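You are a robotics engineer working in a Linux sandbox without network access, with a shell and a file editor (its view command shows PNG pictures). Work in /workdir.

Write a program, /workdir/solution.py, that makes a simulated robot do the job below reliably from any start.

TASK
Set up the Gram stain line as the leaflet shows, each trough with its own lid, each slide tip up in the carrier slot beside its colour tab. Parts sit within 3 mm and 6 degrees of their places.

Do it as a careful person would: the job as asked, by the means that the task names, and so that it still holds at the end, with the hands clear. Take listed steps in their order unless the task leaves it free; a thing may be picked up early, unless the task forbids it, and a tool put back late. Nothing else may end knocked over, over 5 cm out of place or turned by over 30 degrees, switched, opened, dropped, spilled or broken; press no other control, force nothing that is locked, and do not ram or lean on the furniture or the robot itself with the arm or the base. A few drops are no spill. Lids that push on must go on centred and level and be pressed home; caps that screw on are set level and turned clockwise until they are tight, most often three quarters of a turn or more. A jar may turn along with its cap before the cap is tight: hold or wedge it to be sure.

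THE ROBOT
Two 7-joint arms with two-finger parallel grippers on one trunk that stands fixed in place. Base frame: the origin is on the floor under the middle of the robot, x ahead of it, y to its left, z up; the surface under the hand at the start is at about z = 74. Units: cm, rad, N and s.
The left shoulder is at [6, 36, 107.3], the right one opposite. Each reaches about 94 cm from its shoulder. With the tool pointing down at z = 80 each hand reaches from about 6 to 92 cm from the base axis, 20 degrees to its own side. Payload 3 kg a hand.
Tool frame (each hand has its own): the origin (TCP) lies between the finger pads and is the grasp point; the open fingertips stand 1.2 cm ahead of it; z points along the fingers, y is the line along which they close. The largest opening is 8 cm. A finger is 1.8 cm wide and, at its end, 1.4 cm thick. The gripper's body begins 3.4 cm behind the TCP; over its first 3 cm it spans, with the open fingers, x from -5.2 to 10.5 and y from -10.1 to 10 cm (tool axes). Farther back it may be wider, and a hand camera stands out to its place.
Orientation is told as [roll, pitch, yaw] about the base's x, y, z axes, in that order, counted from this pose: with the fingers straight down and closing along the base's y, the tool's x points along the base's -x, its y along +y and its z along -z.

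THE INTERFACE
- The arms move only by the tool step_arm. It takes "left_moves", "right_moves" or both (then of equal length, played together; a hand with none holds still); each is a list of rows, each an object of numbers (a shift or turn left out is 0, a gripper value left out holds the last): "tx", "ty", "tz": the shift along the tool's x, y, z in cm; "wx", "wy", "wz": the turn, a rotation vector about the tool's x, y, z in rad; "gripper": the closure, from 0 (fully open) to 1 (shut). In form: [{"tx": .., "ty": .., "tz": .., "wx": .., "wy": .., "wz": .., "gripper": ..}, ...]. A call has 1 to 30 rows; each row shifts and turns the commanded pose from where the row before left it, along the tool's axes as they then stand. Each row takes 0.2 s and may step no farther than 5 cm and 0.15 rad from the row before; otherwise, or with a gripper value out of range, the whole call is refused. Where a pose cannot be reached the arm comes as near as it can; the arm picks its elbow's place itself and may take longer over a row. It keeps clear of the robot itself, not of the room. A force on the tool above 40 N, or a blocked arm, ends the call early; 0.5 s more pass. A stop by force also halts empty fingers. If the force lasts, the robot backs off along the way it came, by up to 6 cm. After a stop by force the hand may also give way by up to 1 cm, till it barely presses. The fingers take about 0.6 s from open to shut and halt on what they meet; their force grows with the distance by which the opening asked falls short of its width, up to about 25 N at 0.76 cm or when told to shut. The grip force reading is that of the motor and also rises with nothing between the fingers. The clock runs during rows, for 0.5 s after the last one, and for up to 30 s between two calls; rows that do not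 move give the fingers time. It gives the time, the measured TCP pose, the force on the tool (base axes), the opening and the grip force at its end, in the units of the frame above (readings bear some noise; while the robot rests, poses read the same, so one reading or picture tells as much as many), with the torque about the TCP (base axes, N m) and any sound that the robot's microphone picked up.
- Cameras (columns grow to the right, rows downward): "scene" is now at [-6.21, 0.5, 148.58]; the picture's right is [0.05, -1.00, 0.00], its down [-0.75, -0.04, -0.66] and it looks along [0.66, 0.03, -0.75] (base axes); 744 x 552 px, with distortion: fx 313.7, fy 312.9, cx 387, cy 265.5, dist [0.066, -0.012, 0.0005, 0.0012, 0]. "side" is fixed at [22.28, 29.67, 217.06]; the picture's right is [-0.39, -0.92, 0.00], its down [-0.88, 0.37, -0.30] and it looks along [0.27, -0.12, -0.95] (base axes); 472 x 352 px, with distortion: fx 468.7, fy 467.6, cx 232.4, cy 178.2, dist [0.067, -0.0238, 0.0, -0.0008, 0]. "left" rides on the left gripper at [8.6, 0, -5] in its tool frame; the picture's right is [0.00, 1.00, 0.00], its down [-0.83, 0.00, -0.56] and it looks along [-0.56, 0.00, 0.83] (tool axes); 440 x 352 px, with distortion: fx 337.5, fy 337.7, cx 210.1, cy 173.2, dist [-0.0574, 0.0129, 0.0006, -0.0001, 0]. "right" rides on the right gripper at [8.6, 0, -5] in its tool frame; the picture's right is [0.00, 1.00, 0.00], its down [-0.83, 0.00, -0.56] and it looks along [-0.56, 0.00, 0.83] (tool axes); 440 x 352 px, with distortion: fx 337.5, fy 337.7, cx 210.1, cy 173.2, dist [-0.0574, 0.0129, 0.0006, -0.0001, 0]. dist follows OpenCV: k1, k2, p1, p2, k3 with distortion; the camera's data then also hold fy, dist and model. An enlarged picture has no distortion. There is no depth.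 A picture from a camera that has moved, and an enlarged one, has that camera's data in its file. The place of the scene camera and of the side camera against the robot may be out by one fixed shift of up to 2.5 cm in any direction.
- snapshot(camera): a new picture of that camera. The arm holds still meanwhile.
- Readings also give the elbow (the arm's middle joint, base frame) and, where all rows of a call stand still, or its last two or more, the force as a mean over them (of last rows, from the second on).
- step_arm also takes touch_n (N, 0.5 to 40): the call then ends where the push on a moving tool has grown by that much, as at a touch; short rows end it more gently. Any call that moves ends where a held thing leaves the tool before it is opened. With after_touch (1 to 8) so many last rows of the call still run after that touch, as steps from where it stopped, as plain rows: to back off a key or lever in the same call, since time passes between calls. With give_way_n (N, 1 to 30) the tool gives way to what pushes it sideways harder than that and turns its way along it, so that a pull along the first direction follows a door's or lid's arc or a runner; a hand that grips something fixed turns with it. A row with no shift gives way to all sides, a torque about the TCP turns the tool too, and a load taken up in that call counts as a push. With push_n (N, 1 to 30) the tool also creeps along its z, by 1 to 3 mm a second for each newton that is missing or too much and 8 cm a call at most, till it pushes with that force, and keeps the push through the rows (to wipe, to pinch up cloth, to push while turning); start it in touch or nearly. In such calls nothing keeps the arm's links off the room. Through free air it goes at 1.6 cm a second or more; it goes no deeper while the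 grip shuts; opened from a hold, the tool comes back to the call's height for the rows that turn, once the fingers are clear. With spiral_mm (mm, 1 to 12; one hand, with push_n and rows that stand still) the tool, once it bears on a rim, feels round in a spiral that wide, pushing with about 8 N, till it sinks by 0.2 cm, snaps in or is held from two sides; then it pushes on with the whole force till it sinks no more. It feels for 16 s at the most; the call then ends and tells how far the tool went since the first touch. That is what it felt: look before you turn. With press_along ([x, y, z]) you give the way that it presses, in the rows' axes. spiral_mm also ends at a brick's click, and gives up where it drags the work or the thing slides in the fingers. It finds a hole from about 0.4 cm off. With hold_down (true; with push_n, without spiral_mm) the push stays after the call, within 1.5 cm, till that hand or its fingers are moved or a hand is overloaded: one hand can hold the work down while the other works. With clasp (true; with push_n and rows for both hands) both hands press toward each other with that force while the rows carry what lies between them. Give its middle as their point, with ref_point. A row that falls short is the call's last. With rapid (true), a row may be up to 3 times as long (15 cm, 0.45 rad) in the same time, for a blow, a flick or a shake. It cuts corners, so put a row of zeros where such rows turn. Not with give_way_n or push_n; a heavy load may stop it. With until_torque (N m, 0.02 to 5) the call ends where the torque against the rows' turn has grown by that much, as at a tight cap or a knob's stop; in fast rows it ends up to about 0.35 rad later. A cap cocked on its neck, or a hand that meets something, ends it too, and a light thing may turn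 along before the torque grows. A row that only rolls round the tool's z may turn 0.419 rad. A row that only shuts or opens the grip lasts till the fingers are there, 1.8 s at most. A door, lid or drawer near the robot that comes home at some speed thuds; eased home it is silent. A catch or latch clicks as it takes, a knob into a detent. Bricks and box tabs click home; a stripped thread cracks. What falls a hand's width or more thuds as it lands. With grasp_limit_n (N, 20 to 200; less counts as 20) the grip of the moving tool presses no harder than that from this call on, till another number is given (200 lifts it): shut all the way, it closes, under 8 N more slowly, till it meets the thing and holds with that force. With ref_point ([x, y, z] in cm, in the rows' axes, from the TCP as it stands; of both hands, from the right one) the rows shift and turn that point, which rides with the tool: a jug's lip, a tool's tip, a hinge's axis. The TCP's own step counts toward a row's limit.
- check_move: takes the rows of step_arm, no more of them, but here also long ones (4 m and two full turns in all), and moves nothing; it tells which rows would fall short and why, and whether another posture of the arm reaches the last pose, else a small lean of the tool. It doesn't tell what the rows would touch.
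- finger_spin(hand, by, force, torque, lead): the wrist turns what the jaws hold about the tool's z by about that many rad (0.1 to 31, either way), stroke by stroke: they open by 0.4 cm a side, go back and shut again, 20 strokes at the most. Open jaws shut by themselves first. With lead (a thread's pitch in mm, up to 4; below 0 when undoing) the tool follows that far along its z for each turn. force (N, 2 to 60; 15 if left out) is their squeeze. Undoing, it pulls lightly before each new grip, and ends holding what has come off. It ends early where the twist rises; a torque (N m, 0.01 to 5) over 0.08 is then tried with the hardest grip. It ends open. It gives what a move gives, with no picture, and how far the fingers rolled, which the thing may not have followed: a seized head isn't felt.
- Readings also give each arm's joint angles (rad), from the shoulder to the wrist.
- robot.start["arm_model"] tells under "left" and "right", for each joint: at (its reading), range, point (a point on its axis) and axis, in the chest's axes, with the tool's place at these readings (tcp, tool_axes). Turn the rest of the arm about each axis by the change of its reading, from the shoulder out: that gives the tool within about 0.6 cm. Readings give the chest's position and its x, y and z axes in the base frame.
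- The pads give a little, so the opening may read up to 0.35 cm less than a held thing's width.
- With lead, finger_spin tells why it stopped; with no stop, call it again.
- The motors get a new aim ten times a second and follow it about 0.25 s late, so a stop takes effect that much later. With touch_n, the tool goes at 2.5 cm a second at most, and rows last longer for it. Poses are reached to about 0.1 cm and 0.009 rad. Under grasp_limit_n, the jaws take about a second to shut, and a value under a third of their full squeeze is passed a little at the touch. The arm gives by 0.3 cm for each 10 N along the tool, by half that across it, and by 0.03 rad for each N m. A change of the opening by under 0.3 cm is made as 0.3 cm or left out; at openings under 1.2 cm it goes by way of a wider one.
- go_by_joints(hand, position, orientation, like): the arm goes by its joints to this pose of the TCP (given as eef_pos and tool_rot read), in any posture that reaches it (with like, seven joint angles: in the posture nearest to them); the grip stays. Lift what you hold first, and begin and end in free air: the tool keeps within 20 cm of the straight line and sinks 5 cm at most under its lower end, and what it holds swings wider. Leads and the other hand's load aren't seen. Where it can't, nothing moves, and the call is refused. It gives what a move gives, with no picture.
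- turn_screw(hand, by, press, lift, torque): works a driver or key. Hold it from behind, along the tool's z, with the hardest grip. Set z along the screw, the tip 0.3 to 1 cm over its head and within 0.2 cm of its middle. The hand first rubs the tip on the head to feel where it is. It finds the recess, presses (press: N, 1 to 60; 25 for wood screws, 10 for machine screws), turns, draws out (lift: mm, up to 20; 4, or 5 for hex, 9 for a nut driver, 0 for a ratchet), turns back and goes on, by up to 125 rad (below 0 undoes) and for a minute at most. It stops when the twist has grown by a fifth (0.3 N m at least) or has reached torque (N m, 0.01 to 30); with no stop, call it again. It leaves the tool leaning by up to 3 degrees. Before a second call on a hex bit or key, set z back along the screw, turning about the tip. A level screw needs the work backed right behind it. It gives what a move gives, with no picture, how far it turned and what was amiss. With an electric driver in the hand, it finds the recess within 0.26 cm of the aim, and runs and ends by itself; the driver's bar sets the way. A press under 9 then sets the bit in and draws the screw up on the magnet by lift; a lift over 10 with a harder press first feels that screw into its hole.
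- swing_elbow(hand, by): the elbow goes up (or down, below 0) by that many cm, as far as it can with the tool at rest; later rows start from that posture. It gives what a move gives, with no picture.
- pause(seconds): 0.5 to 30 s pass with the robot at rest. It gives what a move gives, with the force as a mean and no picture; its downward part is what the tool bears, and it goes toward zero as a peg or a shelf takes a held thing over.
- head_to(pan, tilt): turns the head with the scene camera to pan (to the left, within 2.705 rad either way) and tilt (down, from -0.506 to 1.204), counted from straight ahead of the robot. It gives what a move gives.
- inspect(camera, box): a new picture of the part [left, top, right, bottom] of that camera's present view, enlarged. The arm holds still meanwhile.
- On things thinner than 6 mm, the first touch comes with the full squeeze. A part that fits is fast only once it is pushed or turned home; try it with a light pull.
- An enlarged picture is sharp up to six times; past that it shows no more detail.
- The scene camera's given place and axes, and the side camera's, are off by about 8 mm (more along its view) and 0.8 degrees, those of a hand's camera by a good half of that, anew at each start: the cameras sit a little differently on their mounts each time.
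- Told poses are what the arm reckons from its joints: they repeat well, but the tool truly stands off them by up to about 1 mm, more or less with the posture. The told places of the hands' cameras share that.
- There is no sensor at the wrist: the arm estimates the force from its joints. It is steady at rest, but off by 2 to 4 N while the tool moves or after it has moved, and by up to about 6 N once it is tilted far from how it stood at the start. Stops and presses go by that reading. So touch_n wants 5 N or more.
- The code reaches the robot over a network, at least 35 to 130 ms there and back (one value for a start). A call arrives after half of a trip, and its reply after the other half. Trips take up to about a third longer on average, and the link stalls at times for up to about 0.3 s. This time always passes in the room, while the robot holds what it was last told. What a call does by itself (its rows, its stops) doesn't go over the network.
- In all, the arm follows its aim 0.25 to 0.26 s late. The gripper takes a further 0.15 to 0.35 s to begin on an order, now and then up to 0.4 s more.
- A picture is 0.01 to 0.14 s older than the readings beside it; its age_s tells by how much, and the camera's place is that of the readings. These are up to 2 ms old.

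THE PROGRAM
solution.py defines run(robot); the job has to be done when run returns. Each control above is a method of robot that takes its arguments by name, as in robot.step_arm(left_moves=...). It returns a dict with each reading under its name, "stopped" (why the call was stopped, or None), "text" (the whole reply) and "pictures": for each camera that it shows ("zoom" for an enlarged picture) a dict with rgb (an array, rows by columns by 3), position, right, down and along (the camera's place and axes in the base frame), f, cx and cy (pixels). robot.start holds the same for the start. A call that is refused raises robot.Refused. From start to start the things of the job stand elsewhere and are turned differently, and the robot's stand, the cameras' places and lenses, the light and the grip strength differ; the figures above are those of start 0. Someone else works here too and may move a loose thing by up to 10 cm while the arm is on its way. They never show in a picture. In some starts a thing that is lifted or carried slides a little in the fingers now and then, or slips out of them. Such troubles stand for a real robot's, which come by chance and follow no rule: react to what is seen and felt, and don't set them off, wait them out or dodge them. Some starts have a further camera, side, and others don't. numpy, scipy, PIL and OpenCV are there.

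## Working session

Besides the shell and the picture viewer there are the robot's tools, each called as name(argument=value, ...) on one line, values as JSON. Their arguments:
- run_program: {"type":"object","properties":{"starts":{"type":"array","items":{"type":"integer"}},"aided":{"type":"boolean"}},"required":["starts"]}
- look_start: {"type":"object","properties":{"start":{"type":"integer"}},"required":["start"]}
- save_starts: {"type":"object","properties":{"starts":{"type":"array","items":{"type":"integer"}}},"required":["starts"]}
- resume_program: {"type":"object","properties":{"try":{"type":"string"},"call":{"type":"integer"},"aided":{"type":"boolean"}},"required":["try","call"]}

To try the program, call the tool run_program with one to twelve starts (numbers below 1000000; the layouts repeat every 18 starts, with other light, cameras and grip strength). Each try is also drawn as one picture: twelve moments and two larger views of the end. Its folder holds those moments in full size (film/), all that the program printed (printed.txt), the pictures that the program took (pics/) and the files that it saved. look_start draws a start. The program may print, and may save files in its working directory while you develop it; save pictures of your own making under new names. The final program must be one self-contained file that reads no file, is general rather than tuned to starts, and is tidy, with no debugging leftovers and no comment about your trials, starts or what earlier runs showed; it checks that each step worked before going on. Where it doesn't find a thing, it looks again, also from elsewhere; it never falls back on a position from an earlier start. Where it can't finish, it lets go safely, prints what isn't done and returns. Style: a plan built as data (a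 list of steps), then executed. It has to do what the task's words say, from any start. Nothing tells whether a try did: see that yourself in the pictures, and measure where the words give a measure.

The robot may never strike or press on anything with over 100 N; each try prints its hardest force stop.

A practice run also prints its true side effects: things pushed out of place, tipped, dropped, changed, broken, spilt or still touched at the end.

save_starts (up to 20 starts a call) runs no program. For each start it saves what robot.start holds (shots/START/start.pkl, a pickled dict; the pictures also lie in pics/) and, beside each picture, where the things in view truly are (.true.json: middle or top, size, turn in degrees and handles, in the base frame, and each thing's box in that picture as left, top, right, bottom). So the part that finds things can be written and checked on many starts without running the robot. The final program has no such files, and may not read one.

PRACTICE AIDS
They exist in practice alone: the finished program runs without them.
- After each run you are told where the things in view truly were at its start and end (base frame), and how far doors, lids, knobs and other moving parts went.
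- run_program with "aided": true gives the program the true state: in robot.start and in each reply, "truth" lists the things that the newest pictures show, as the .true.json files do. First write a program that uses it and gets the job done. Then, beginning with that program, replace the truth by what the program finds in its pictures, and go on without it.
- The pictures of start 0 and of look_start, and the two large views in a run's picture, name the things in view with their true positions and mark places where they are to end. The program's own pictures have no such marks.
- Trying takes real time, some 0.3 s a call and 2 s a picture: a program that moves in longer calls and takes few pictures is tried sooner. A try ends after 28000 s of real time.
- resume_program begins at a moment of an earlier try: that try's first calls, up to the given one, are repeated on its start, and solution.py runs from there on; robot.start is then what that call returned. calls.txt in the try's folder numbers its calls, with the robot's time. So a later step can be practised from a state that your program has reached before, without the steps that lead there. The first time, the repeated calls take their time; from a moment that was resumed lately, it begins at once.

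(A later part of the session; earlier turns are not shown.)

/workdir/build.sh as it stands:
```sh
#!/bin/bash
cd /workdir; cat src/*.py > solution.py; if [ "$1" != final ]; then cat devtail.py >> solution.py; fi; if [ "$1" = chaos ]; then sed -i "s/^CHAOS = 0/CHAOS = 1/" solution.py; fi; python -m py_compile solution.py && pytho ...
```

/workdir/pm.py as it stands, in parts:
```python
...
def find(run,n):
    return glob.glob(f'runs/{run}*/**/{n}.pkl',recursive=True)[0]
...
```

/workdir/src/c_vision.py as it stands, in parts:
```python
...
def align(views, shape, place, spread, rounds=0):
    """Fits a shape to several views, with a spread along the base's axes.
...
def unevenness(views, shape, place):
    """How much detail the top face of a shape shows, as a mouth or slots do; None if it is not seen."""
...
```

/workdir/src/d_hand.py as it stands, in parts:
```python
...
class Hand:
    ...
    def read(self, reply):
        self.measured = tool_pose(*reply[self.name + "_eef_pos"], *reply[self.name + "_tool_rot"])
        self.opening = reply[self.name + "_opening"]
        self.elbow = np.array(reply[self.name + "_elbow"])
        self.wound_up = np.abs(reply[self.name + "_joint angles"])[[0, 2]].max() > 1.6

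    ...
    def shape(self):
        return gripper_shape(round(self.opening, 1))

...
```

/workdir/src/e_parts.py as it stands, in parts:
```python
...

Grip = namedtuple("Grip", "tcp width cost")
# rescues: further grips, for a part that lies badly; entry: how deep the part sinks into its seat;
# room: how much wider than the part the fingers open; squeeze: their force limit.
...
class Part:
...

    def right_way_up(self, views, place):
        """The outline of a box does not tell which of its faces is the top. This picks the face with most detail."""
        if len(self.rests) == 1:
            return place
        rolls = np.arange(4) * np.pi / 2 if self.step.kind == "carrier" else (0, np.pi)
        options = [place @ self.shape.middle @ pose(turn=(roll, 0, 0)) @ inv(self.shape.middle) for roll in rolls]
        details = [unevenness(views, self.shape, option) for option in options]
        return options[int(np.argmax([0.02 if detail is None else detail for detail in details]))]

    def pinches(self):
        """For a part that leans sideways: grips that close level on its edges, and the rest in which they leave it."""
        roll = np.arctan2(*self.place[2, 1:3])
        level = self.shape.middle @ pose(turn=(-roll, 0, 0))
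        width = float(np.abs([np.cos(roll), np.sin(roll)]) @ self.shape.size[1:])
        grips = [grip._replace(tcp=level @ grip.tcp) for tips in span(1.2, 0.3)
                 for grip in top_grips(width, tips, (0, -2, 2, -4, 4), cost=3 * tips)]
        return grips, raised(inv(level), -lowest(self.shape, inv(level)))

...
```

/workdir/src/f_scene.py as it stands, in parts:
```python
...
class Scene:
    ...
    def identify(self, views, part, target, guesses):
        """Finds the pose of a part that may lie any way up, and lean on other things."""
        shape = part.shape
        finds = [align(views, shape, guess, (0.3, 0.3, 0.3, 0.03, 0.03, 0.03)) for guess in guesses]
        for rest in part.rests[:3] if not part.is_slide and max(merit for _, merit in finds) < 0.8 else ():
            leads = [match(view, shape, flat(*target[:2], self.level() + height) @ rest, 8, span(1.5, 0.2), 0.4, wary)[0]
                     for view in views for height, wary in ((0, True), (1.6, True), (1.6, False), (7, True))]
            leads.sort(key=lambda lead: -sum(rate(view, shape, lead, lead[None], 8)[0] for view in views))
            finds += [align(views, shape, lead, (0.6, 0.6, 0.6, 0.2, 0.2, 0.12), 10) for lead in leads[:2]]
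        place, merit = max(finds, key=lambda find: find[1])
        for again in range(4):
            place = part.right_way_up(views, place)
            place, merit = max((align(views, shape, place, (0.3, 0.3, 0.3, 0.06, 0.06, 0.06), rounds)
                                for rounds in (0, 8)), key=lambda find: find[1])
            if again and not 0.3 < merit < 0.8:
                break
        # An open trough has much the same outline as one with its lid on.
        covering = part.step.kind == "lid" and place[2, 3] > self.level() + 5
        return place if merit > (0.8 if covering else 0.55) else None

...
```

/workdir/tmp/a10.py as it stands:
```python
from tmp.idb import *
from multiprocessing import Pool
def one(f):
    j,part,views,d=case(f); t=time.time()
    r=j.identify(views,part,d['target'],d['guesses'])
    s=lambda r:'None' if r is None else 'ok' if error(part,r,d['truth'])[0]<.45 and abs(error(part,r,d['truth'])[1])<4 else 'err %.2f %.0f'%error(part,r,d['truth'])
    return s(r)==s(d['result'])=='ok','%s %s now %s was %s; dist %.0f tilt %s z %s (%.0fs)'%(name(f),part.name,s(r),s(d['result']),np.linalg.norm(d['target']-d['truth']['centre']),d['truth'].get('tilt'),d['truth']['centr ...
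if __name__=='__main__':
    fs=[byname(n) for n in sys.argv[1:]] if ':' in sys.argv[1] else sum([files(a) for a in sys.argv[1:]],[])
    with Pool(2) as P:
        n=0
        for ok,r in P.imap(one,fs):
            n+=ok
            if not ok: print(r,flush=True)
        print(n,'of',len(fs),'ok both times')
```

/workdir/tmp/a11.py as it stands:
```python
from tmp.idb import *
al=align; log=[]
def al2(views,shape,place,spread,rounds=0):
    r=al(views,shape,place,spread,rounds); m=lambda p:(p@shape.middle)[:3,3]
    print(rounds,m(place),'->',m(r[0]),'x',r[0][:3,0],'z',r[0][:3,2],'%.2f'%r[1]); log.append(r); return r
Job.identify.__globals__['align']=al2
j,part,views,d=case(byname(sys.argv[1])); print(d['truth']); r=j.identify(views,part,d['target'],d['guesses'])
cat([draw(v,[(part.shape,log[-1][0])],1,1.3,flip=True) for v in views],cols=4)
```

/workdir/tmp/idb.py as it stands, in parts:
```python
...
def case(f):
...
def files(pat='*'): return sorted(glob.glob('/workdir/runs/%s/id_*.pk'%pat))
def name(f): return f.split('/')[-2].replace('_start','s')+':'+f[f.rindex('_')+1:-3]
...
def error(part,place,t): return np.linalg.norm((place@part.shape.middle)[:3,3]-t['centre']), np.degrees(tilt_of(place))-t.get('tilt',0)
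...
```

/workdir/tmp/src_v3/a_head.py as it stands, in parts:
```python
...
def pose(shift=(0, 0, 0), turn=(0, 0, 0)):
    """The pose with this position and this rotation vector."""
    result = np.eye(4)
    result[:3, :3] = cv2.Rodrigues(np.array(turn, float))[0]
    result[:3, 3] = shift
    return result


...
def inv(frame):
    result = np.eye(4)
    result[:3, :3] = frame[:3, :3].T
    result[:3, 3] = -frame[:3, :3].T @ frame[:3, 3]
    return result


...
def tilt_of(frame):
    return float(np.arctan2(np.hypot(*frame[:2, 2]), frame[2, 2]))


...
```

View /workdir/tmp/m0.png

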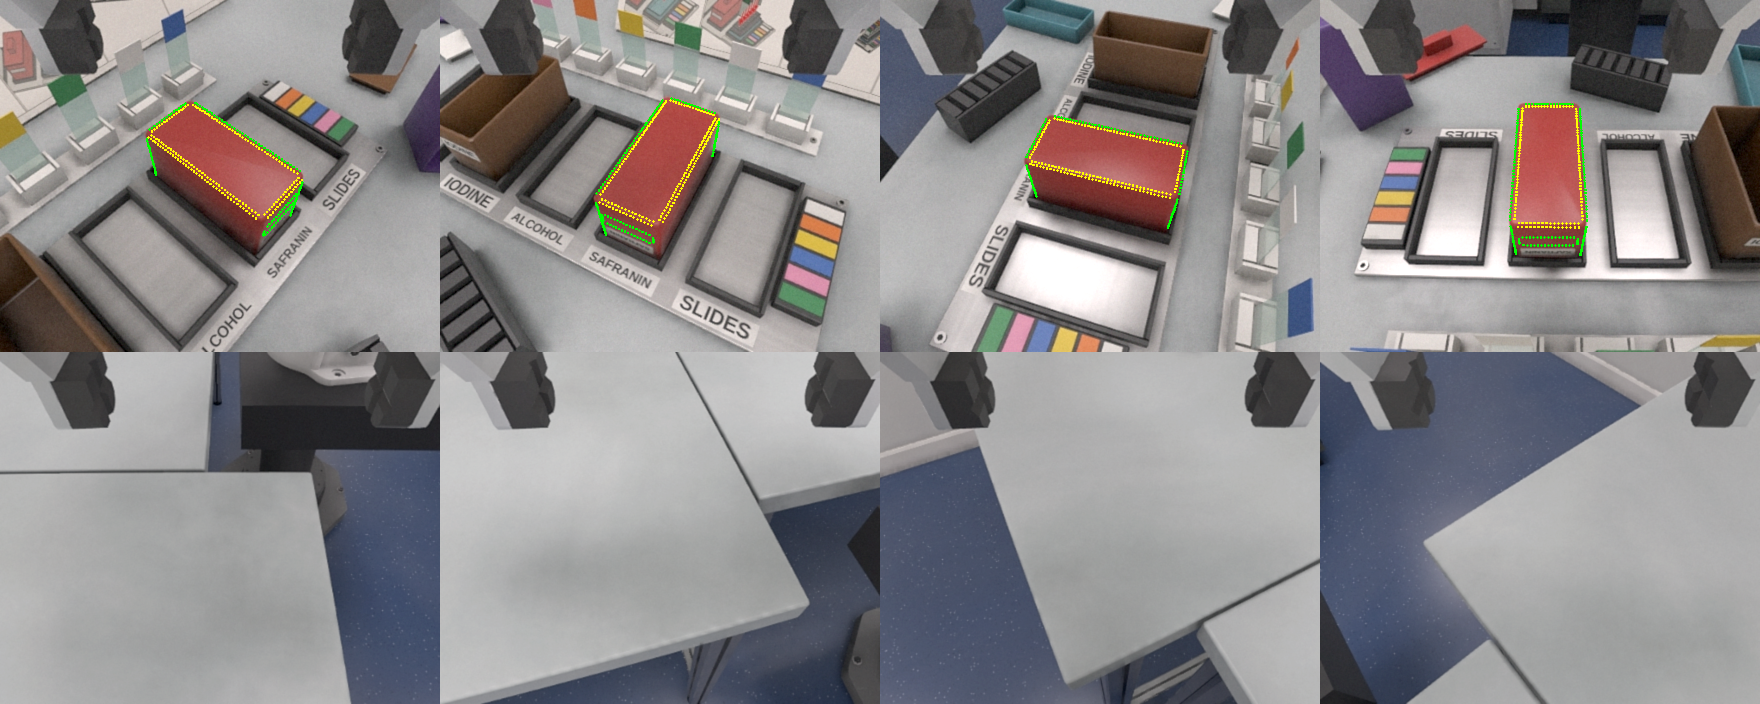

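```bash
cd /workdir && cat > tmp/a12.py <<'E'
from tmp.idb import *
from multiprocessing import Pool
def one(f):
    j,part,views,d=case(f); r=d['result']
    if r is None or len(part.rests)==1 or error(part,r,d['truth'])[0]>.5: return
    sh=part.shape; rolls=np.arange(4)*np.pi/2 if part.step.kind=='carrier' else (0,np.pi)
    op=[r@sh.middle@pose(turn=(a,0,0))@inv(sh.middle) for a in rolls]
    det=[unevenness(views,sh,o) for o in op]; me=[align(views,sh,o,(.3,.3,.3,.06,.06,.06))[1] for o in op]
    return '%s %s t%d/%d '%(name(f)[1:],part.name[:9],d['truth']['tilt'],np.degrees(tilt_of(r)))+' '.join('-' if x is None else '%.0f'%(1000*x) for x in det)+' | '+' '.join('%.0f'%(100*m) for m in me)
if __name__=='__main__':
    with Pool(2) as P: R=[r for r in P.map(one,files('01[123]*')) if r]
    R.sort(key=lambda r:r.split()[1])
    for a in range(0,len(R),3): print('   '.join('%-52s'%r for r in R[a:a+3]))
E
./py tmp/a12.py
```

```text
11s15:336 black car t13/13 94 29 - - | 95 85 95 85     11s16:436 black car t12/11 107 27 - - | 92 90 92 91    11s18:276 black car t90/90 59 - 25 16 | 91 80 91 80 
12s19:252 black car t0/0 83 37 - 34 | 96 89 96 89      13s13:729 black car t90/90 71 - - 20 | 93 74 93 74     13s15:308 black car t13/12 111 28 - - | 98 85 98 83 
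13s24:293 black car t42/42 55 18 - - | 92 84 91 84     13s24:308 black car t42/42 56 18 - - | 89 79 90 79     13s24:323 black car t42/42 56 17 - - | 90 83 89 83  
13s26:470 black car t30/29 74 - - 32 | 94 83 94 83     13s6:460 black car t30/29 82 - - 31 | 94 81 93 80      13s9:402 black car t44/43 65 25 - - | 95 77 95 75   
13s9:419 black car t44/44 62 26 - - | 93 84 93 84      13s9:436 black car t44/44 63 27 - - | 93 85 93 85      11s15:092 brown tro t0/1 39 - | 81 70               
11s17:094 brown tro t22/21 38 - | 82 63                11s18:370 brown tro t0/0 38 - | 75 64                  11s18:396 brown tro t90/90 33 16 | 79 68            
11s18:450 brown tro t90/90 32 15 | 85 58               11s18:483 brown tro t90/90 32 15 | 87 58               11s18:516 brown tro t90/90 31 14 | 83 53            
11s26:135 brown tro t0/2 59 - | 87 76                  12s21:088 brown tro t0/0 40 - | 76 62                  12s23:091 brown tro t0/0 46 - | 73 61               
12s25:087 brown tro t0/0 41 - | 80 64                  12s27:095 brown tro t0/1 39 - | 77 62                  12s27:117 brown tro t0/1 39 - | 76 60               
13s13:160 brown tro t90/90 37 21 | 84 69               13s13:184 brown tro t90/90 37 - | 83 68                13s14:119 brown tro t0/0 43 - | 81 68               
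13s17:112 brown tro t0/0 38 - | 80 59                  13s26:138 brown tro t80/79 44 - | 86 68                13s6:121 brown tro t90/90 36 20 | 82 70             
11s16:079 purple tr t0/0 36 - | 82 71                  11s18:081 purple tr t90/89 35 18 | 87 77               11s18:338 purple tr t0/0 40 - | 78 66               
11s24:072 purple tr t0/0 38 - | 78 65                  11s24:097 purple tr t0/0 38 - | 80 65                  11s24:117 purple tr t0/0 38 - | 82 71               
11s24:144 purple tr t0/0 35 - | 75 61                  11s24:168 purple tr t0/0 35 - | 76 57                  11s26:075 purple tr t90/89 41 - | 86 75             
12s19:079 purple tr t0/0 42 - | 87 75                  12s29:075 purple tr t0/0 42 - | 85 73                  13s14:079 purple tr t90/89 38 21 | 92 78            
13s17:071 purple tr t0/0 39 - | 79 65                  13s24:077 purple tr t90/90 35 23 | 90 77               13s26:076 purple tr t90/89 42 - | 86 73             
13s6:076 purple tr t90/89 38 18 | 92 78                13s9:073 purple tr t0/0 44 - | 81 72                   11s16:170 red troug t95/84 - - | 67 90              
11s16:194 red troug t93/93 45 21 | 90 74               11s17:147 red troug t0/0 49 - | 86 66                  11s17:172 red troug t0/0 54 - | 88 74               
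11s18:139 red troug t0/0 47 - | 88 79                  11s24:275 red troug t0/0 54 - | 93 76                  11s24:308 red troug t0/0 55 - | 92 76               
11s26:234 red troug t84/83 40 19 | 91 74               12s30:150 red troug t0/0 45 - | 88 70                  13s13:434 red troug t90/90 20 - | 68 88             
13s13:466 red troug t90/90 20 - | 68 87                13s13:514 red troug t180/0 21 - | 62 93                13s14:203 red troug t80/78 65 - | 83 71             
13s14:246 red troug t0/0 62 - | 87 72                  13s17:173 red troug t0/0 48 - | 88 66                  13s26:244 red troug t90/89 51 - | 87 71             
13s6:250 red troug t90/89 54 23 | 86 71                13s9:176 red troug t0/0 51 - | 87 69                   13s9:203 red troug t0/0 46 - | 89 72                
13s9:230 red troug t0/0 50 - | 88 73                   11s16:400 teal drip t3/3 34 - | 90 89                  11s17:275 teal drip t8/8 41 - | 82 79               
13s17:285 teal drip t131/129 - 18 | 87 80              13s17:303 teal drip t131/129 - 17 | 88 81              13s17:324 teal drip t131/129 - 17 | 89 83           
13s6:420 teal drip t3/4 33 - | 78 73                   13s9:361 teal drip t3/3 29 - | 88 88                   11s15:133 white tro t0/0 32 - | 94 93               
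11s26:177 white tro t90/90 41 12 | 88 85               12s28:106 white tro t0/0 31 - | 90 88                  12s30:107 white tro t0/0 25 - | 92 91               
13s13:243 white tro t0/0 33 - | 90 88                  13s13:265 white tro t0/0 34 - | 86 86                  13s13:292 white tro t90/90 33 11 | 95 93            
13s13:326 white tro t90/89 35 10 | 90 89               13s13:345 white tro t90/89 34 10 | 92 91               13s13:364 white tro t90/89 34 10 | 92 92            
13s13:383 white tro t90/89 33 10 | 93 90               13s13:402 white tro t90/89 33 10 | 94 93               13s14:161 white tro t0/0 31 - | 99 98               
13s15:111 white tro t0/0 31 - | 96 95                  13s24:138 white tro t90/89 - 15 | 92 88                13s26:198 white tro t0/0 32 - | 91 90               
13s6:206 white tro t0/0 28 - | 93 92                   13s9:133 white tro t0/0 29 - | 91 89                
```

```bash
cd /workdir && python - <<'E'
p='src/e_parts.py'; s=open(p).read()
a=s.index("    def right_way_up("); b=s.index("    def pinches(")
s=s[:a]+'''    def right_way_up(self, views, place):
        """Rolls a box till its top is the face with most detail and its labels fit, as its outline does not tell."""
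        count, unseen = {"trough": (2, 0.02), "drip pan": (2, 0.02), "carrier": (4, 0.04)}.get(self.step.kind, (1, 0))
        rolls = [pose(turn=(2 * np.pi * index / count, 0, 0)) for index in range(count)]
        finds = [align(views, self.shape, place @ self.shape.middle @ roll @ inv(self.shape.middle), CLOSE_SPREAD)
                 for roll in rolls]
        return max(finds, key=lambda find: 0.15 * find[1] + (unevenness(views, self.shape, find[0]) or unseen))[0]

'''+s[b:]
s=s.replace('''
Grip = namedtuple(''','''CLOSE_SPREAD = (0.3, 0.3, 0.3, 0.06, 0.06, 0.06)

Grip = namedtuple(''')
open(p,'w').write(s)
p='src/f_scene.py'; s=open(p).read()
s=s.replace('''            place, merit = max((align(views, shape, place, (0.3, 0.3, 0.3, 0.06, 0.06, 0.06), rounds)
                                for rounds in (0, 8)), key=lambda find: find[1])
''','''            place, merit = max((align(views, shape, place, CLOSE_SPREAD, rounds) for rounds in (0, 8)),
                               key=lambda find: find[1])
''')
open(p,'w').write(s)
E
./py tmp/a10.py 013s13:434 013s13:466 013s13:514 011s16:170 013s13:078 013s17:285 013s24:138 011s18:276 012s30:107 013s9:361 013s13:729 013s9:402; for s in 9 17 24; do grep -B2 "recover\b" runs/013_start$s/log.txt | tail -3 | head -1 | cut -c1-40; done
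```

```text
013s13:514 red trough now ok was err 0.22 -180; dist 0 tilt 180 z 77.5 (28s)
011s16:170 red trough now ok was err 0.14 -10; dist 1 tilt 95 z 77.0 (16s)
013s13:078 purple trough now None was None; dist 4 tilt 90 z 79.8 (36s)
9 of 12 ok both times
719.6   #390 r 7  [53.97, -2.29, 95.64] 
533.2   #271 l 7  [50.17, -1.27, 94.75] 
574.5   #281 r 7  [64.08, -2.39, 95.1] [
```

```bash
cd /workdir && ./py tmp/a11.py 013s13:078 | cut -c1-150
```

```text
{'name': 'purple stain trough', 'centre': [64.0, -30.4, 79.8], 'size': [4.8, 10.8, 6.0], 'yaw': 81.0, 'tilt': 90, 'foot_top_z': [74.0, 85.7]}
0 [ 67.117 -31.408  77.02 ] -> [ 67.194 -31.428  77.143] x [ 1.    -0.006  0.029] z [-0.029 -0.02   0.999] 0.19
10 [ 63.917 -28.208  78.62 ] -> [ 63.774 -28.111  77.493] x [-0.128 -0.981  0.145] z [0.067 0.138 0.988] 0.34
10 [ 63.917 -28.208  78.62 ] -> [ 63.774 -28.111  77.493] x [-0.128 -0.981  0.145] z [0.067 0.138 0.988] 0.34
10 [ 64.227 -30.052  79.45 ] -> [ 63.92  -30.161  78.471] x [-0.008 -0.169 -0.986] z [ 0.268  0.949 -0.165] 0.27
10 [ 63.457 -30.812  79.45 ] -> [ 63.254 -30.237  79.641] x [ 0.145 -0.277 -0.95 ] z [ 0.977 -0.112  0.182] 0.44
10 [ 63.718 -27.921  76.42 ] -> [ 64.153 -28.238  76.345] x [-0.08  -0.973  0.216] z [-0.994  0.094  0.057] 0.35
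10 [ 64.118 -29.121  76.42 ] -> [ 64.144 -28.241  76.327] x [-0.078 -0.974  0.214] z [-0.995  0.09   0.049] 0.36
0 [ 63.254 -30.237  79.641] -> [ 63.252 -30.231  79.639] x [ 0.144 -0.278 -0.95 ] z [ 0.975 -0.122  0.184] 0.44
0 [ 63.254 -30.237  79.641] -> [ 63.402 -30.232  79.48 ] x [ 0.123 -0.278 -0.953] z [-0.974  0.151 -0.17 ] 0.35
0 [ 63.252 -30.231  79.639] -> [ 63.253 -30.229  79.637] x [ 0.144 -0.278 -0.95 ] z [ 0.975 -0.124  0.185] 0.44
8 [ 63.252 -30.231  79.639] -> [ 63.253 -30.228  79.635] x [ 0.145 -0.278 -0.95 ] z [ 0.975 -0.126  0.185] 0.44
0 [ 63.253 -30.229  79.637] -> [ 63.252 -30.229  79.637] x [ 0.144 -0.278 -0.95 ] z [ 0.975 -0.124  0.185] 0.45
0 [ 63.253 -30.229  79.637] -> [ 63.387 -30.225  79.463] x [ 0.126 -0.28  -0.952] z [-0.973  0.151 -0.173] 0.35
0 [ 63.252 -30.229  79.637] -> [ 63.253 -30.23   79.636] x [ 0.145 -0.278 -0.95 ] z [ 0.975 -0.124  0.185] 0.45
8 [ 63.252 -30.229  79.637] -> [ 63.252 -30.23   79.637] x [ 0.144 -0.278 -0.95 ] z [ 0.975 -0.124  0.185] 0.45
0 [ 63.252 -30.23   79.637] -> [ 63.253 -30.229  79.635] x [ 0.144 -0.278 -0.95 ] z [ 0.975 -0.125  0.185] 0.45
0 [ 63.252 -30.23   79.637] -> [ 63.396 -30.229  79.476] x [ 0.123 -0.279 -0.952] z [-0.973  0.153 -0.171] 0.35
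0 [ 63.253 -30.229  79.635] -> [ 63.252 -30.229  79.636] x [ 0.144 -0.278 -0.95 ] z [ 0.975 -0.124  0.185] 0.45
8 [ 63.253 -30.229  79.635] -> [ 63.252 -30.228  79.636] x [ 0.144 -0.279 -0.95 ] z [ 0.975 -0.126  0.185] 0.45
0 [ 63.252 -30.229  79.636] -> [ 63.253 -30.229  79.637] x [ 0.144 -0.278 -0.95 ] z [ 0.975 -0.124  0.185] 0.45
0 [ 63.252 -30.229  79.636] -> [ 63.386 -30.226  79.467] x [ 0.125 -0.279 -0.952] z [-0.973  0.151 -0.172] 0.35
0 [ 63.253 -30.229  79.637] -> [ 63.252 -30.23   79.637] x [ 0.144 -0.278 -0.95 ] z [ 0.975 -0.124  0.185] 0.45
8 [ 63.253 -30.229  79.637] -> [ 63.252 -30.227  79.636] x [ 0.144 -0.279 -0.95 ] z [ 0.975 -0.126  0.185] 0.45
```

```bash
cd /workdir && python - <<'E'
p='src/e_parts.py'; s=open(p).read()
a=s.index("    def right_way_up("); b=s.index("    def pinches(")
s=s[:a]+'''    def refit(self, views, place):
        """Fits a pose anew, and returns it with its merit.

        The outline of a box does not tell which face is its top. The labels do, and the detail of a mouth or slots.
        """
        count, unseen = {"trough": (2, 0.02), "drip pan": (2, 0.02), "carrier": (4, 0.04)}.get(self.step.kind, (1, 0))
        rolls = [self.shape.middle @ pose(turn=(2 * np.pi * index / count, 0, 0)) @ inv(self.shape.middle)
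                 for index in range(count)]
        finds = [align(views, self.shape, place @ roll, (0.3, 0.3, 0.3, 0.06, 0.06, 0.06), rounds)
                 for roll in rolls for rounds in (0, 8)]
        return max(finds, key=lambda find: 0.15 * find[1] + (unevenness(views, self.shape, find[0]) or unseen))

'''+s[b:]
s=s.replace("CLOSE_SPREAD = (0.3, 0.3, 0.3, 0.06, 0.06, 0.06)\n","")
open(p,'w').write(s)
p='src/f_scene.py'; s=open(p).read()
a=s.index("            place = part.right_way_up"); b=s.index("            if again and")
s=s[:a]+"            place, merit = part.refit(views, place)\n"+s[b:]
open(p,'w').write(s)
E
sed -n 1,12p src/e_parts.py; ./py tmp/a10.py 013s13:434 013s13:514 011s16:170 013s13:078 013s13:115 013s17:285 013s24:138 011s18:276 012s30:107 013s9:361 013s13:729 013s9:402; python tmp/dumpstate.py 013_start9:390 013_start17:271 013_start24:281 013_start13:63
```

```text
# ---------------------------------------------------------------- the parts

HALF_TURN = flat(0, 0, 0, np.pi)
ON_END, ON_SIDE = pose(turn=(0, np.pi / 2, 0)), pose(turn=(np.pi / 2, 0, 0))

Grip = namedtuple("Grip", "tcp width cost")
# rescues: further grips, for a part that lies badly; entry: how deep the part sinks into its seat;
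# room: how much wider than the part the fingers open; squeeze: their force limit.
Kind = namedtuple("Kind", "make_shape grips rescues entry room squeeze", defaults=(1.2, 200))


def top_grips(width, tips, offsets, yaw=0.0, cost=0.0):
013s13:514 red trough now ok was err 0.22 -180; dist 0 tilt 180 z 77.5 (39s)
011s16:170 red trough now ok was err 0.14 -10; dist 1 tilt 95 z 77.0 (21s)
013s13:078 purple trough now ok was None; dist 4 tilt 90 z 79.8 (38s)
013s13:115 purple trough now ok was None; dist 2 tilt 90 z 79.8 (41s)
8 of 12 ok both times
013_start17:271 271 step_arm 533.2 [('drip pan', 'teal'), ('carrier', 'black'), ('slide', 'white'), ('slide', 'orange'), ('slide', 'yellow'), ('slide', 'blue'), ('slide', 'pink'), ('slide', 'green')]
013_start9:390 390 step_arm 719.6 [('carrier', 'black'), ('slide', 'white'), ('slide', 'orange'), ('slide', 'yellow'), ('slide', 'blue'), ('slide', 'pink'), ('slide', 'green')]
013_start13:63 63 step_arm 109.5 [('trough', 'purple'), ('trough', 'brown'), ('trough', 'white'), ('trough', 'red'), ('lid', 'purple'), ('lid', 'brown'), ('lid', 'white'), ('lid', 'red'), ('drip pan', 'teal'), ('carrier', 'black'), ('slide', 'white'), ('slide', 'orange'), ('slide', 'yellow'), ('slide', 'blue'), ('slide', 'pink'), ('slide', 'green')]
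013_start24:281 281 step_arm 574.5 [('carrier', 'black'), ('slide', 'white'), ('slide', 'orange'), ('slide', 'yellow'), ('slide', 'blue'), ('slide', 'pink'), ('slide', 'green')]
```

```bash
cd /workdir && ./build.sh && cat tmp/states.py >> solution.py && python -m py_compile solution.py
```

```text
(no output)
```

resume_program(try="013_start24", call=281, aided=true)

```text
start 24: the program ran to its end; ended at 936 s after 159 calls; force stops 0; side effects: none; picture: runs/014_start24/film.png
truly, at the start (base frame, cm): purple stain trough middle [78.1, -32.7, 77.0], turned 65.0 degrees; purple trough lid middle [84.1, 47.6, 75.3], turned 116.0 degrees; brown stain trough middle [59.0, 34.4, 77.0], turned -82.0 degrees; brown trough lid middle [62.3, -28.6, 75.3], turned -87.0 degrees; white stain trough middle [76.9, -21.2, 77.0], turned -74.0 degrees; white trough lid middle [81.4, 34.5, 75.3], turned 33.0 degrees; red stain trough middle [60.5, 45.8, 77.0], turned -180.0 degrees; red trough lid middle [58.8, -19.0, 75.3], turned -118.0 degrees; drip pan middle [54.2, 14.7, 75.1], turned 0.0 degrees; slide carrier middle [55.7, -3.5, 75.7], turned 7.0 degrees; green-tipped slide middle [82.5, 6.2, 78.6], turned -90.0 degrees; pink-tipped slide middle [82.5, 23.0, 78.6], turned -90.0 degrees; blue-tipped slide middle [82.5, -5.0, 78.6], turned -90.0 degrees; yellow-tipped slide middle [82.2, 11.8, 78.6], turned -90.0 degrees; orange-tipped slide middle [82.5, 17.4, 78.6], turned -90.0 degrees; white-tipped slide middle [82.3, 0.6, 78.6], turned -90.0 degrees
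truly, at the end (base frame, cm): purple stain trough middle [70.1, 25.4, 77.5], turned -90.0 degrees; purple trough lid middle [70.1, 25.3, 81.1], turned 90.0 degrees; brown stain trough middle [70.1, 17.8, 77.5], turned -90.0 degrees; brown trough lid middle [70.1, 17.8, 81.1], turned -89.0 degrees; white stain trough middle [70.2, 10.1, 77.5], turned -90.0 degrees; white trough lid middle [70.2, 10.1, 81.1], turned 90.0 degrees; red stain trough middle [70.2, 2.5, 77.5], turned -90.0 degrees; red trough lid middle [70.2, 2.6, 81.1], turned -90.0 degrees; drip pan middle [70.1, -5.1, 75.6], turned -90.0 degrees; slide carrier middle [70.1, -5.2, 76.6], turned -90.0 degrees; green-tipped slide middle [66.5, -5.3, 79.1], turned -90.0 degrees; pink-tipped slide middle [68.0, -5.3, 79.1], turned -90.0 degrees; blue-tipped slide middle [69.5, -5.2, 79.1], turned -90.0 degrees; yellow-tipped slide middle [70.9, -5.2, 79.1], turned -90.0 degrees; orange-tipped slide middle [72.5, -5.2, 79.1], turned -90.0 degrees; white-tipped slide middle [73.9, -5.2, 79.1], turned -90.0 degrees
The stain line is set up.
clock 936.1 real 1435 calls 159
```

```bash
cd /workdir && grep "IDENT\|choose black\|pick black\|release.*black\|inspect_seat black" runs/014_start24/log.txt | cut -c1-190; grep "fit\|#" runs/014_start24/log.txt | grep -c "touch_n"; grep "release.*slide" runs/014_start24/log.txt | cut -c1-150
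```

```text
588.2 IDENT black carrier 4 target [70.51 -6.27 75.74] (array([70.05, -5.44, 77.21]), 'tilt 42') TRUE [70.0, -5.3, 77.4] yaw -90.0 tilt 42 z [74.9, 79.8] (46s)
588.2 choose black carrier None (2.5s)
588.2 choose black carrier None (0.0s)
588.2 choose black carrier None (2.8s)
588.2 choose black carrier None (0.0s)
624.6 choose black carrier ('left', 4.95073775547887, '[59.35 -17.84 77.86|-0.000 -0.200 0.004]', '[66.05 -5.42 78.56|0.000 -0.200 -0.004]') (55.8s)
664.8 pick black carrier (True, '[70.17 -6.33 76.05|-0.726 -0.004 0.001]', 'TRUE [70.1, -5.3, 77.4] yaw -90.0 tilt 42 z [74.9, 79.8]') (0.3s)
675.3 release left black carrier ('[63.44 -19.04 75.12|-0.732 -0.002 0.001]', 'TRUE [63.4, -18.3, 75.7] yaw -98.0 tilt 0 z [74.0, 77.4]') (0.0s)
695.9 IDENT black carrier 4 target [ 60.36 -17.35  78.99] (array([ 63.4 , -18.37,  75.54]), 'tilt 0') TRUE [63.4, -18.3, 75.7] yaw -98.0 tilt 0 z [74.0, 77.4] (48s)
733.1 choose black carrier ('left', 3.6, '[66.31 -5.02 78.39|0.000 -0.200 0.004]', '[59.44 -17.80 77.59|-0.000 -0.200 -0.145]') (8.0s)
743.2 pick black carrier (True, '[63.44 -18.25 73.98|-0.002 -0.000 -0.145]', 'TRUE [63.4, -18.3, 75.7] yaw -98.0 tilt 0 z [74.0, 77.4]') (0.5s)
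755.8 release left black carrier ('[70.22 -5.15 74.85|-0.003 -0.002 0.007]', 'TRUE [70.1, -5.0, 76.6] yaw -89.0 tilt 0 z [74.9, 78.3]') (0.0s)
755.8 inspect_seat black carrier (True, '[70.31 -5.00 74.84|0.000 0.000 0.004]') (0.8s)
24
783.5 release left white slide ('[74.03 -5.09 75.26|-0.006 -0.000 -0.000]', 'TRUE [74.0, -5.1, 79.1] yaw -90.0 tilt 2 z [75.3, 82.9]') (0.0s)
813.7 release left orange slide ('[72.72 -5.12 75.25|-0.001 -0.004 0.004]', 'TRUE [72.6, -5.1, 79.1] yaw -90.0 tilt 2 z [75.3, 82.9]') (0.0s)
838.3 release left yellow slide ('[70.99 -5.12 75.21|0.000 0.004 0.005]', 'TRUE [70.9, -5.1, 79.1] yaw -90.0 tilt 0 z [75.3, 82.9]') (0.0s)
872.6 release right blue slide ('[69.48 -5.12 75.24|0.003 -0.002 0.007]', 'TRUE [69.3, -5.1, 79.1] yaw -90.0 tilt 0 z [75.3, 82.9]') (0.0s)
904.4 release left pink slide ('[67.88 -5.21 75.25|0.003 0.005 0.003]', 'TRUE [67.8, -5.2, 79.1] yaw -90.0 tilt 2 z [75.3, 82.9]') (0.0s)
929.8 release left green slide ('[66.48 -5.30 75.26|-0.002 0.004 0.001]', 'TRUE [66.5, -5.3, 79.1] yaw -90.0 tilt 2 z [75.3, 82.9]') (0.0s)
```

resume_program(try="013_start17", call=271, aided=true)

```text
start 17: the program ran to its end; ended at 914 s after 114 calls; force stops 0; side effects: none; picture: runs/015_start17/film.png
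truly, at the start (base frame, cm): purple stain trough middle [59.6, -43.0, 77.0], turned -170.0 degrees; purple trough lid middle [72.3, 43.6, 75.3], turned 118.0 degrees; brown stain trough middle [49.8, 30.3, 77.0], turned -122.0 degrees; brown trough lid middle [48.4, -34.0, 75.3], turned -107.0 degrees; white stain trough middle [66.2, -25.1, 77.0], turned -120.0 degrees; white trough lid middle [74.8, 31.4, 75.3], turned -94.0 degrees; red stain trough middle [54.1, 45.7, 77.0], turned 144.0 degrees; red trough lid middle [48.8, -21.0, 75.3], turned -76.0 degrees; drip pan middle [45.9, 16.6, 75.1], turned -75.0 degrees; slide carrier middle [45.1, -3.6, 75.7], turned -11.0 degrees; green-tipped slide middle [72.5, 1.2, 78.6], turned -90.0 degrees; pink-tipped slide middle [72.5, 18.0, 78.6], turned -90.0 degrees; blue-tipped slide middle [72.6, -10.0, 78.6], turned -90.0 degrees; yellow-tipped slide middle [72.2, 6.8, 78.6], turned -90.0 degrees; orange-tipped slide middle [72.5, 12.4, 78.6], turned -90.0 degrees; white-tipped slide middle [72.3, -4.4, 78.6], turned -90.0 degrees
truly, at the end (base frame, cm): purple stain trough middle [60.2, 20.3, 77.5], turned 90.0 degrees; purple trough lid middle [60.1, 20.3, 81.1], turned 90.0 degrees; brown stain trough middle [60.2, 12.7, 77.5], turned -90.0 degrees; brown trough lid middle [60.2, 12.7, 81.1], turned -90.0 degrees; white stain trough middle [60.1, 5.2, 77.5], turned -90.0 degrees; white trough lid middle [60.2, 5.1, 81.1], turned -90.0 degrees; red stain trough middle [60.2, -2.5, 77.5], turned -90.0 degrees; red trough lid middle [60.3, -2.5, 81.1], turned -90.0 degrees; drip pan middle [60.5, -27.0, 79.4], turned 61.0 degrees; slide carrier middle [45.0, -3.6, 75.7], turned -12.0 degrees; green-tipped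 slide middle [72.5, 1.2, 78.6], turned -90.0 degrees; pink-tipped slide middle [72.5, 18.0, 78.6], turned -90.0 degrees; blue-tipped slide middle [72.6, -10.0, 78.6], turned -90.0 degrees; yellow-tipped slide middle [72.2, 6.8, 78.6], turned -90.0 degrees; orange-tipped slide middle [72.5, 12.4, 78.6], turned -90.0 degrees; white-tipped slide middle [72.3, -4.4, 78.6], turned -90.0 degrees
teal drip pan: the fingers did not close on it
teal drip pan: the fingers did not close on it
Traceback (most recent call last):
  File "solution.py", line 1705, in run
    try: _run(_Proxy(robot))
         ~~~~^^^^^^^^^^^^^^^
  File "solution.py", line 1593, in run
    job.execute()
    ~~~~~~~~~~~^^
  File "solution.py", line 1583, in execute
    self.do_step(part)
    ~~~~~~~~~~~~^^^^^^
  File "solution.py", line 1553, in do_step
    self.attempt(part)
    ~~~~~~~~~~~~^^^^^^
  File "solution.py", line 1520, in attempt
    if not self.pick(part, transfer):
           ~~~~~~~~~^^^^^^^^^^^^^^^^
  File "solution.py", line 1667, in g
    t = _tm.process_time(); r = f(self, *a, **k)
                                ~^^^^^^^^^^^^^^^
  File "solution.py", line 1388, in pick
    expected, part.place = part.place, self.measure(self.look(hand), part)
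                                       ~~~~~~~~~~~~^^^^^^^^^^^^^^^^^^^^^^^
  File "solution.py", line 1374, in measure
    starts = [flattened, match(view, part.shape, flattened, 2.5, span(0.15, 0.03), 0.15)[0]]
                         ~~~~~^^^^^^^^^^^^^^^^^^^^^^^^^^^^^^^^^^^^^^^^^^^^^^^^^^^^^^^^^^
  File "solution.py", line 349, in match
    inside = view.silhouette(shape, turned, level, middle, half, cell)
  File "solution.py", line 322, in silhouette
    mask = np.zeros((2 * count + 1, 2 * count + 1), np.uint8)
ValueError: negative dimensions are not allowed

clock 913.9 real 1284 calls 114
```

resume_program(try="013_start9", call=390, aided=true)

```text
start 9: the program ran to its end; ended at 1080 s after 155 calls; force stops 0; side effects: none; picture: runs/016_start9/film.png
truly, at the start (base frame, cm): purple stain trough middle [68.6, -29.0, 77.0], turned -65.0 degrees; purple trough lid middle [60.0, 49.5, 75.3], turned -80.0 degrees; brown stain trough middle [47.6, 34.9, 77.0], turned -91.0 degrees; brown trough lid middle [51.3, -25.6, 75.3], turned 50.0 degrees; white stain trough middle [71.1, -16.3, 77.0], turned -20.0 degrees; white trough lid middle [75.2, 34.6, 75.3], turned -84.0 degrees; red stain trough middle [47.0, 46.1, 77.0], turned -30.0 degrees; red trough lid middle [50.8, -15.9, 75.3], turned 95.0 degrees; drip pan middle [46.0, 22.5, 75.1], turned -121.0 degrees; slide carrier middle [48.2, -0.3, 75.7], turned -17.0 degrees; green-tipped slide middle [72.5, 6.2, 78.6], turned -90.0 degrees; pink-tipped slide middle [72.5, 23.0, 78.6], turned -90.0 degrees; blue-tipped slide middle [72.5, -5.0, 78.6], turned -90.0 degrees; yellow-tipped slide middle [72.2, 11.8, 78.6], turned -90.0 degrees; orange-tipped slide middle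 [72.5, 17.4, 78.6], turned -90.0 degrees; white-tipped slide middle [72.3, 0.6, 78.6], turned -90.0 degrees
truly, at the end (base frame, cm): purple stain trough middle [60.2, 25.3, 77.5], turned -90.0 degrees; purple trough lid middle [60.1, 25.3, 81.1], turned -89.0 degrees; brown stain trough middle [60.2, 17.7, 77.5], turned -90.0 degrees; brown trough lid middle [60.1, 17.7, 81.1], turned 90.0 degrees; white stain trough middle [60.3, 10.2, 77.5], turned -90.0 degrees; white trough lid middle [60.3, 10.2, 81.1], turned -90.0 degrees; red stain trough middle [60.2, 2.6, 77.5], turned -90.0 degrees; red trough lid middle [60.2, 2.6, 81.1], turned 90.0 degrees; drip pan middle [60.2, -5.1, 75.6], turned -90.0 degrees; slide carrier middle [60.2, -5.2, 76.6], turned -90.0 degrees; green-tipped slide middle [56.4, -5.2, 79.1], turned -90.0 degrees; pink-tipped slide middle [57.9, -5.3, 79.1], turned -90.0 degrees; blue-tipped slide middle [59.4, -5.2, 79.1], turned -90.0 degrees; yellow-tipped slide middle [60.9, -5.3, 79.1], turned -91.0 degrees; orange-tipped slide middle [62.4, -5.3, 79.1], turned -91.0 degrees; white-tipped slide middle [63.8, -5.3, 79.1], turned -91.0 degrees
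The stain line is set up.
clock 1080.0 real 1419 calls 155
```

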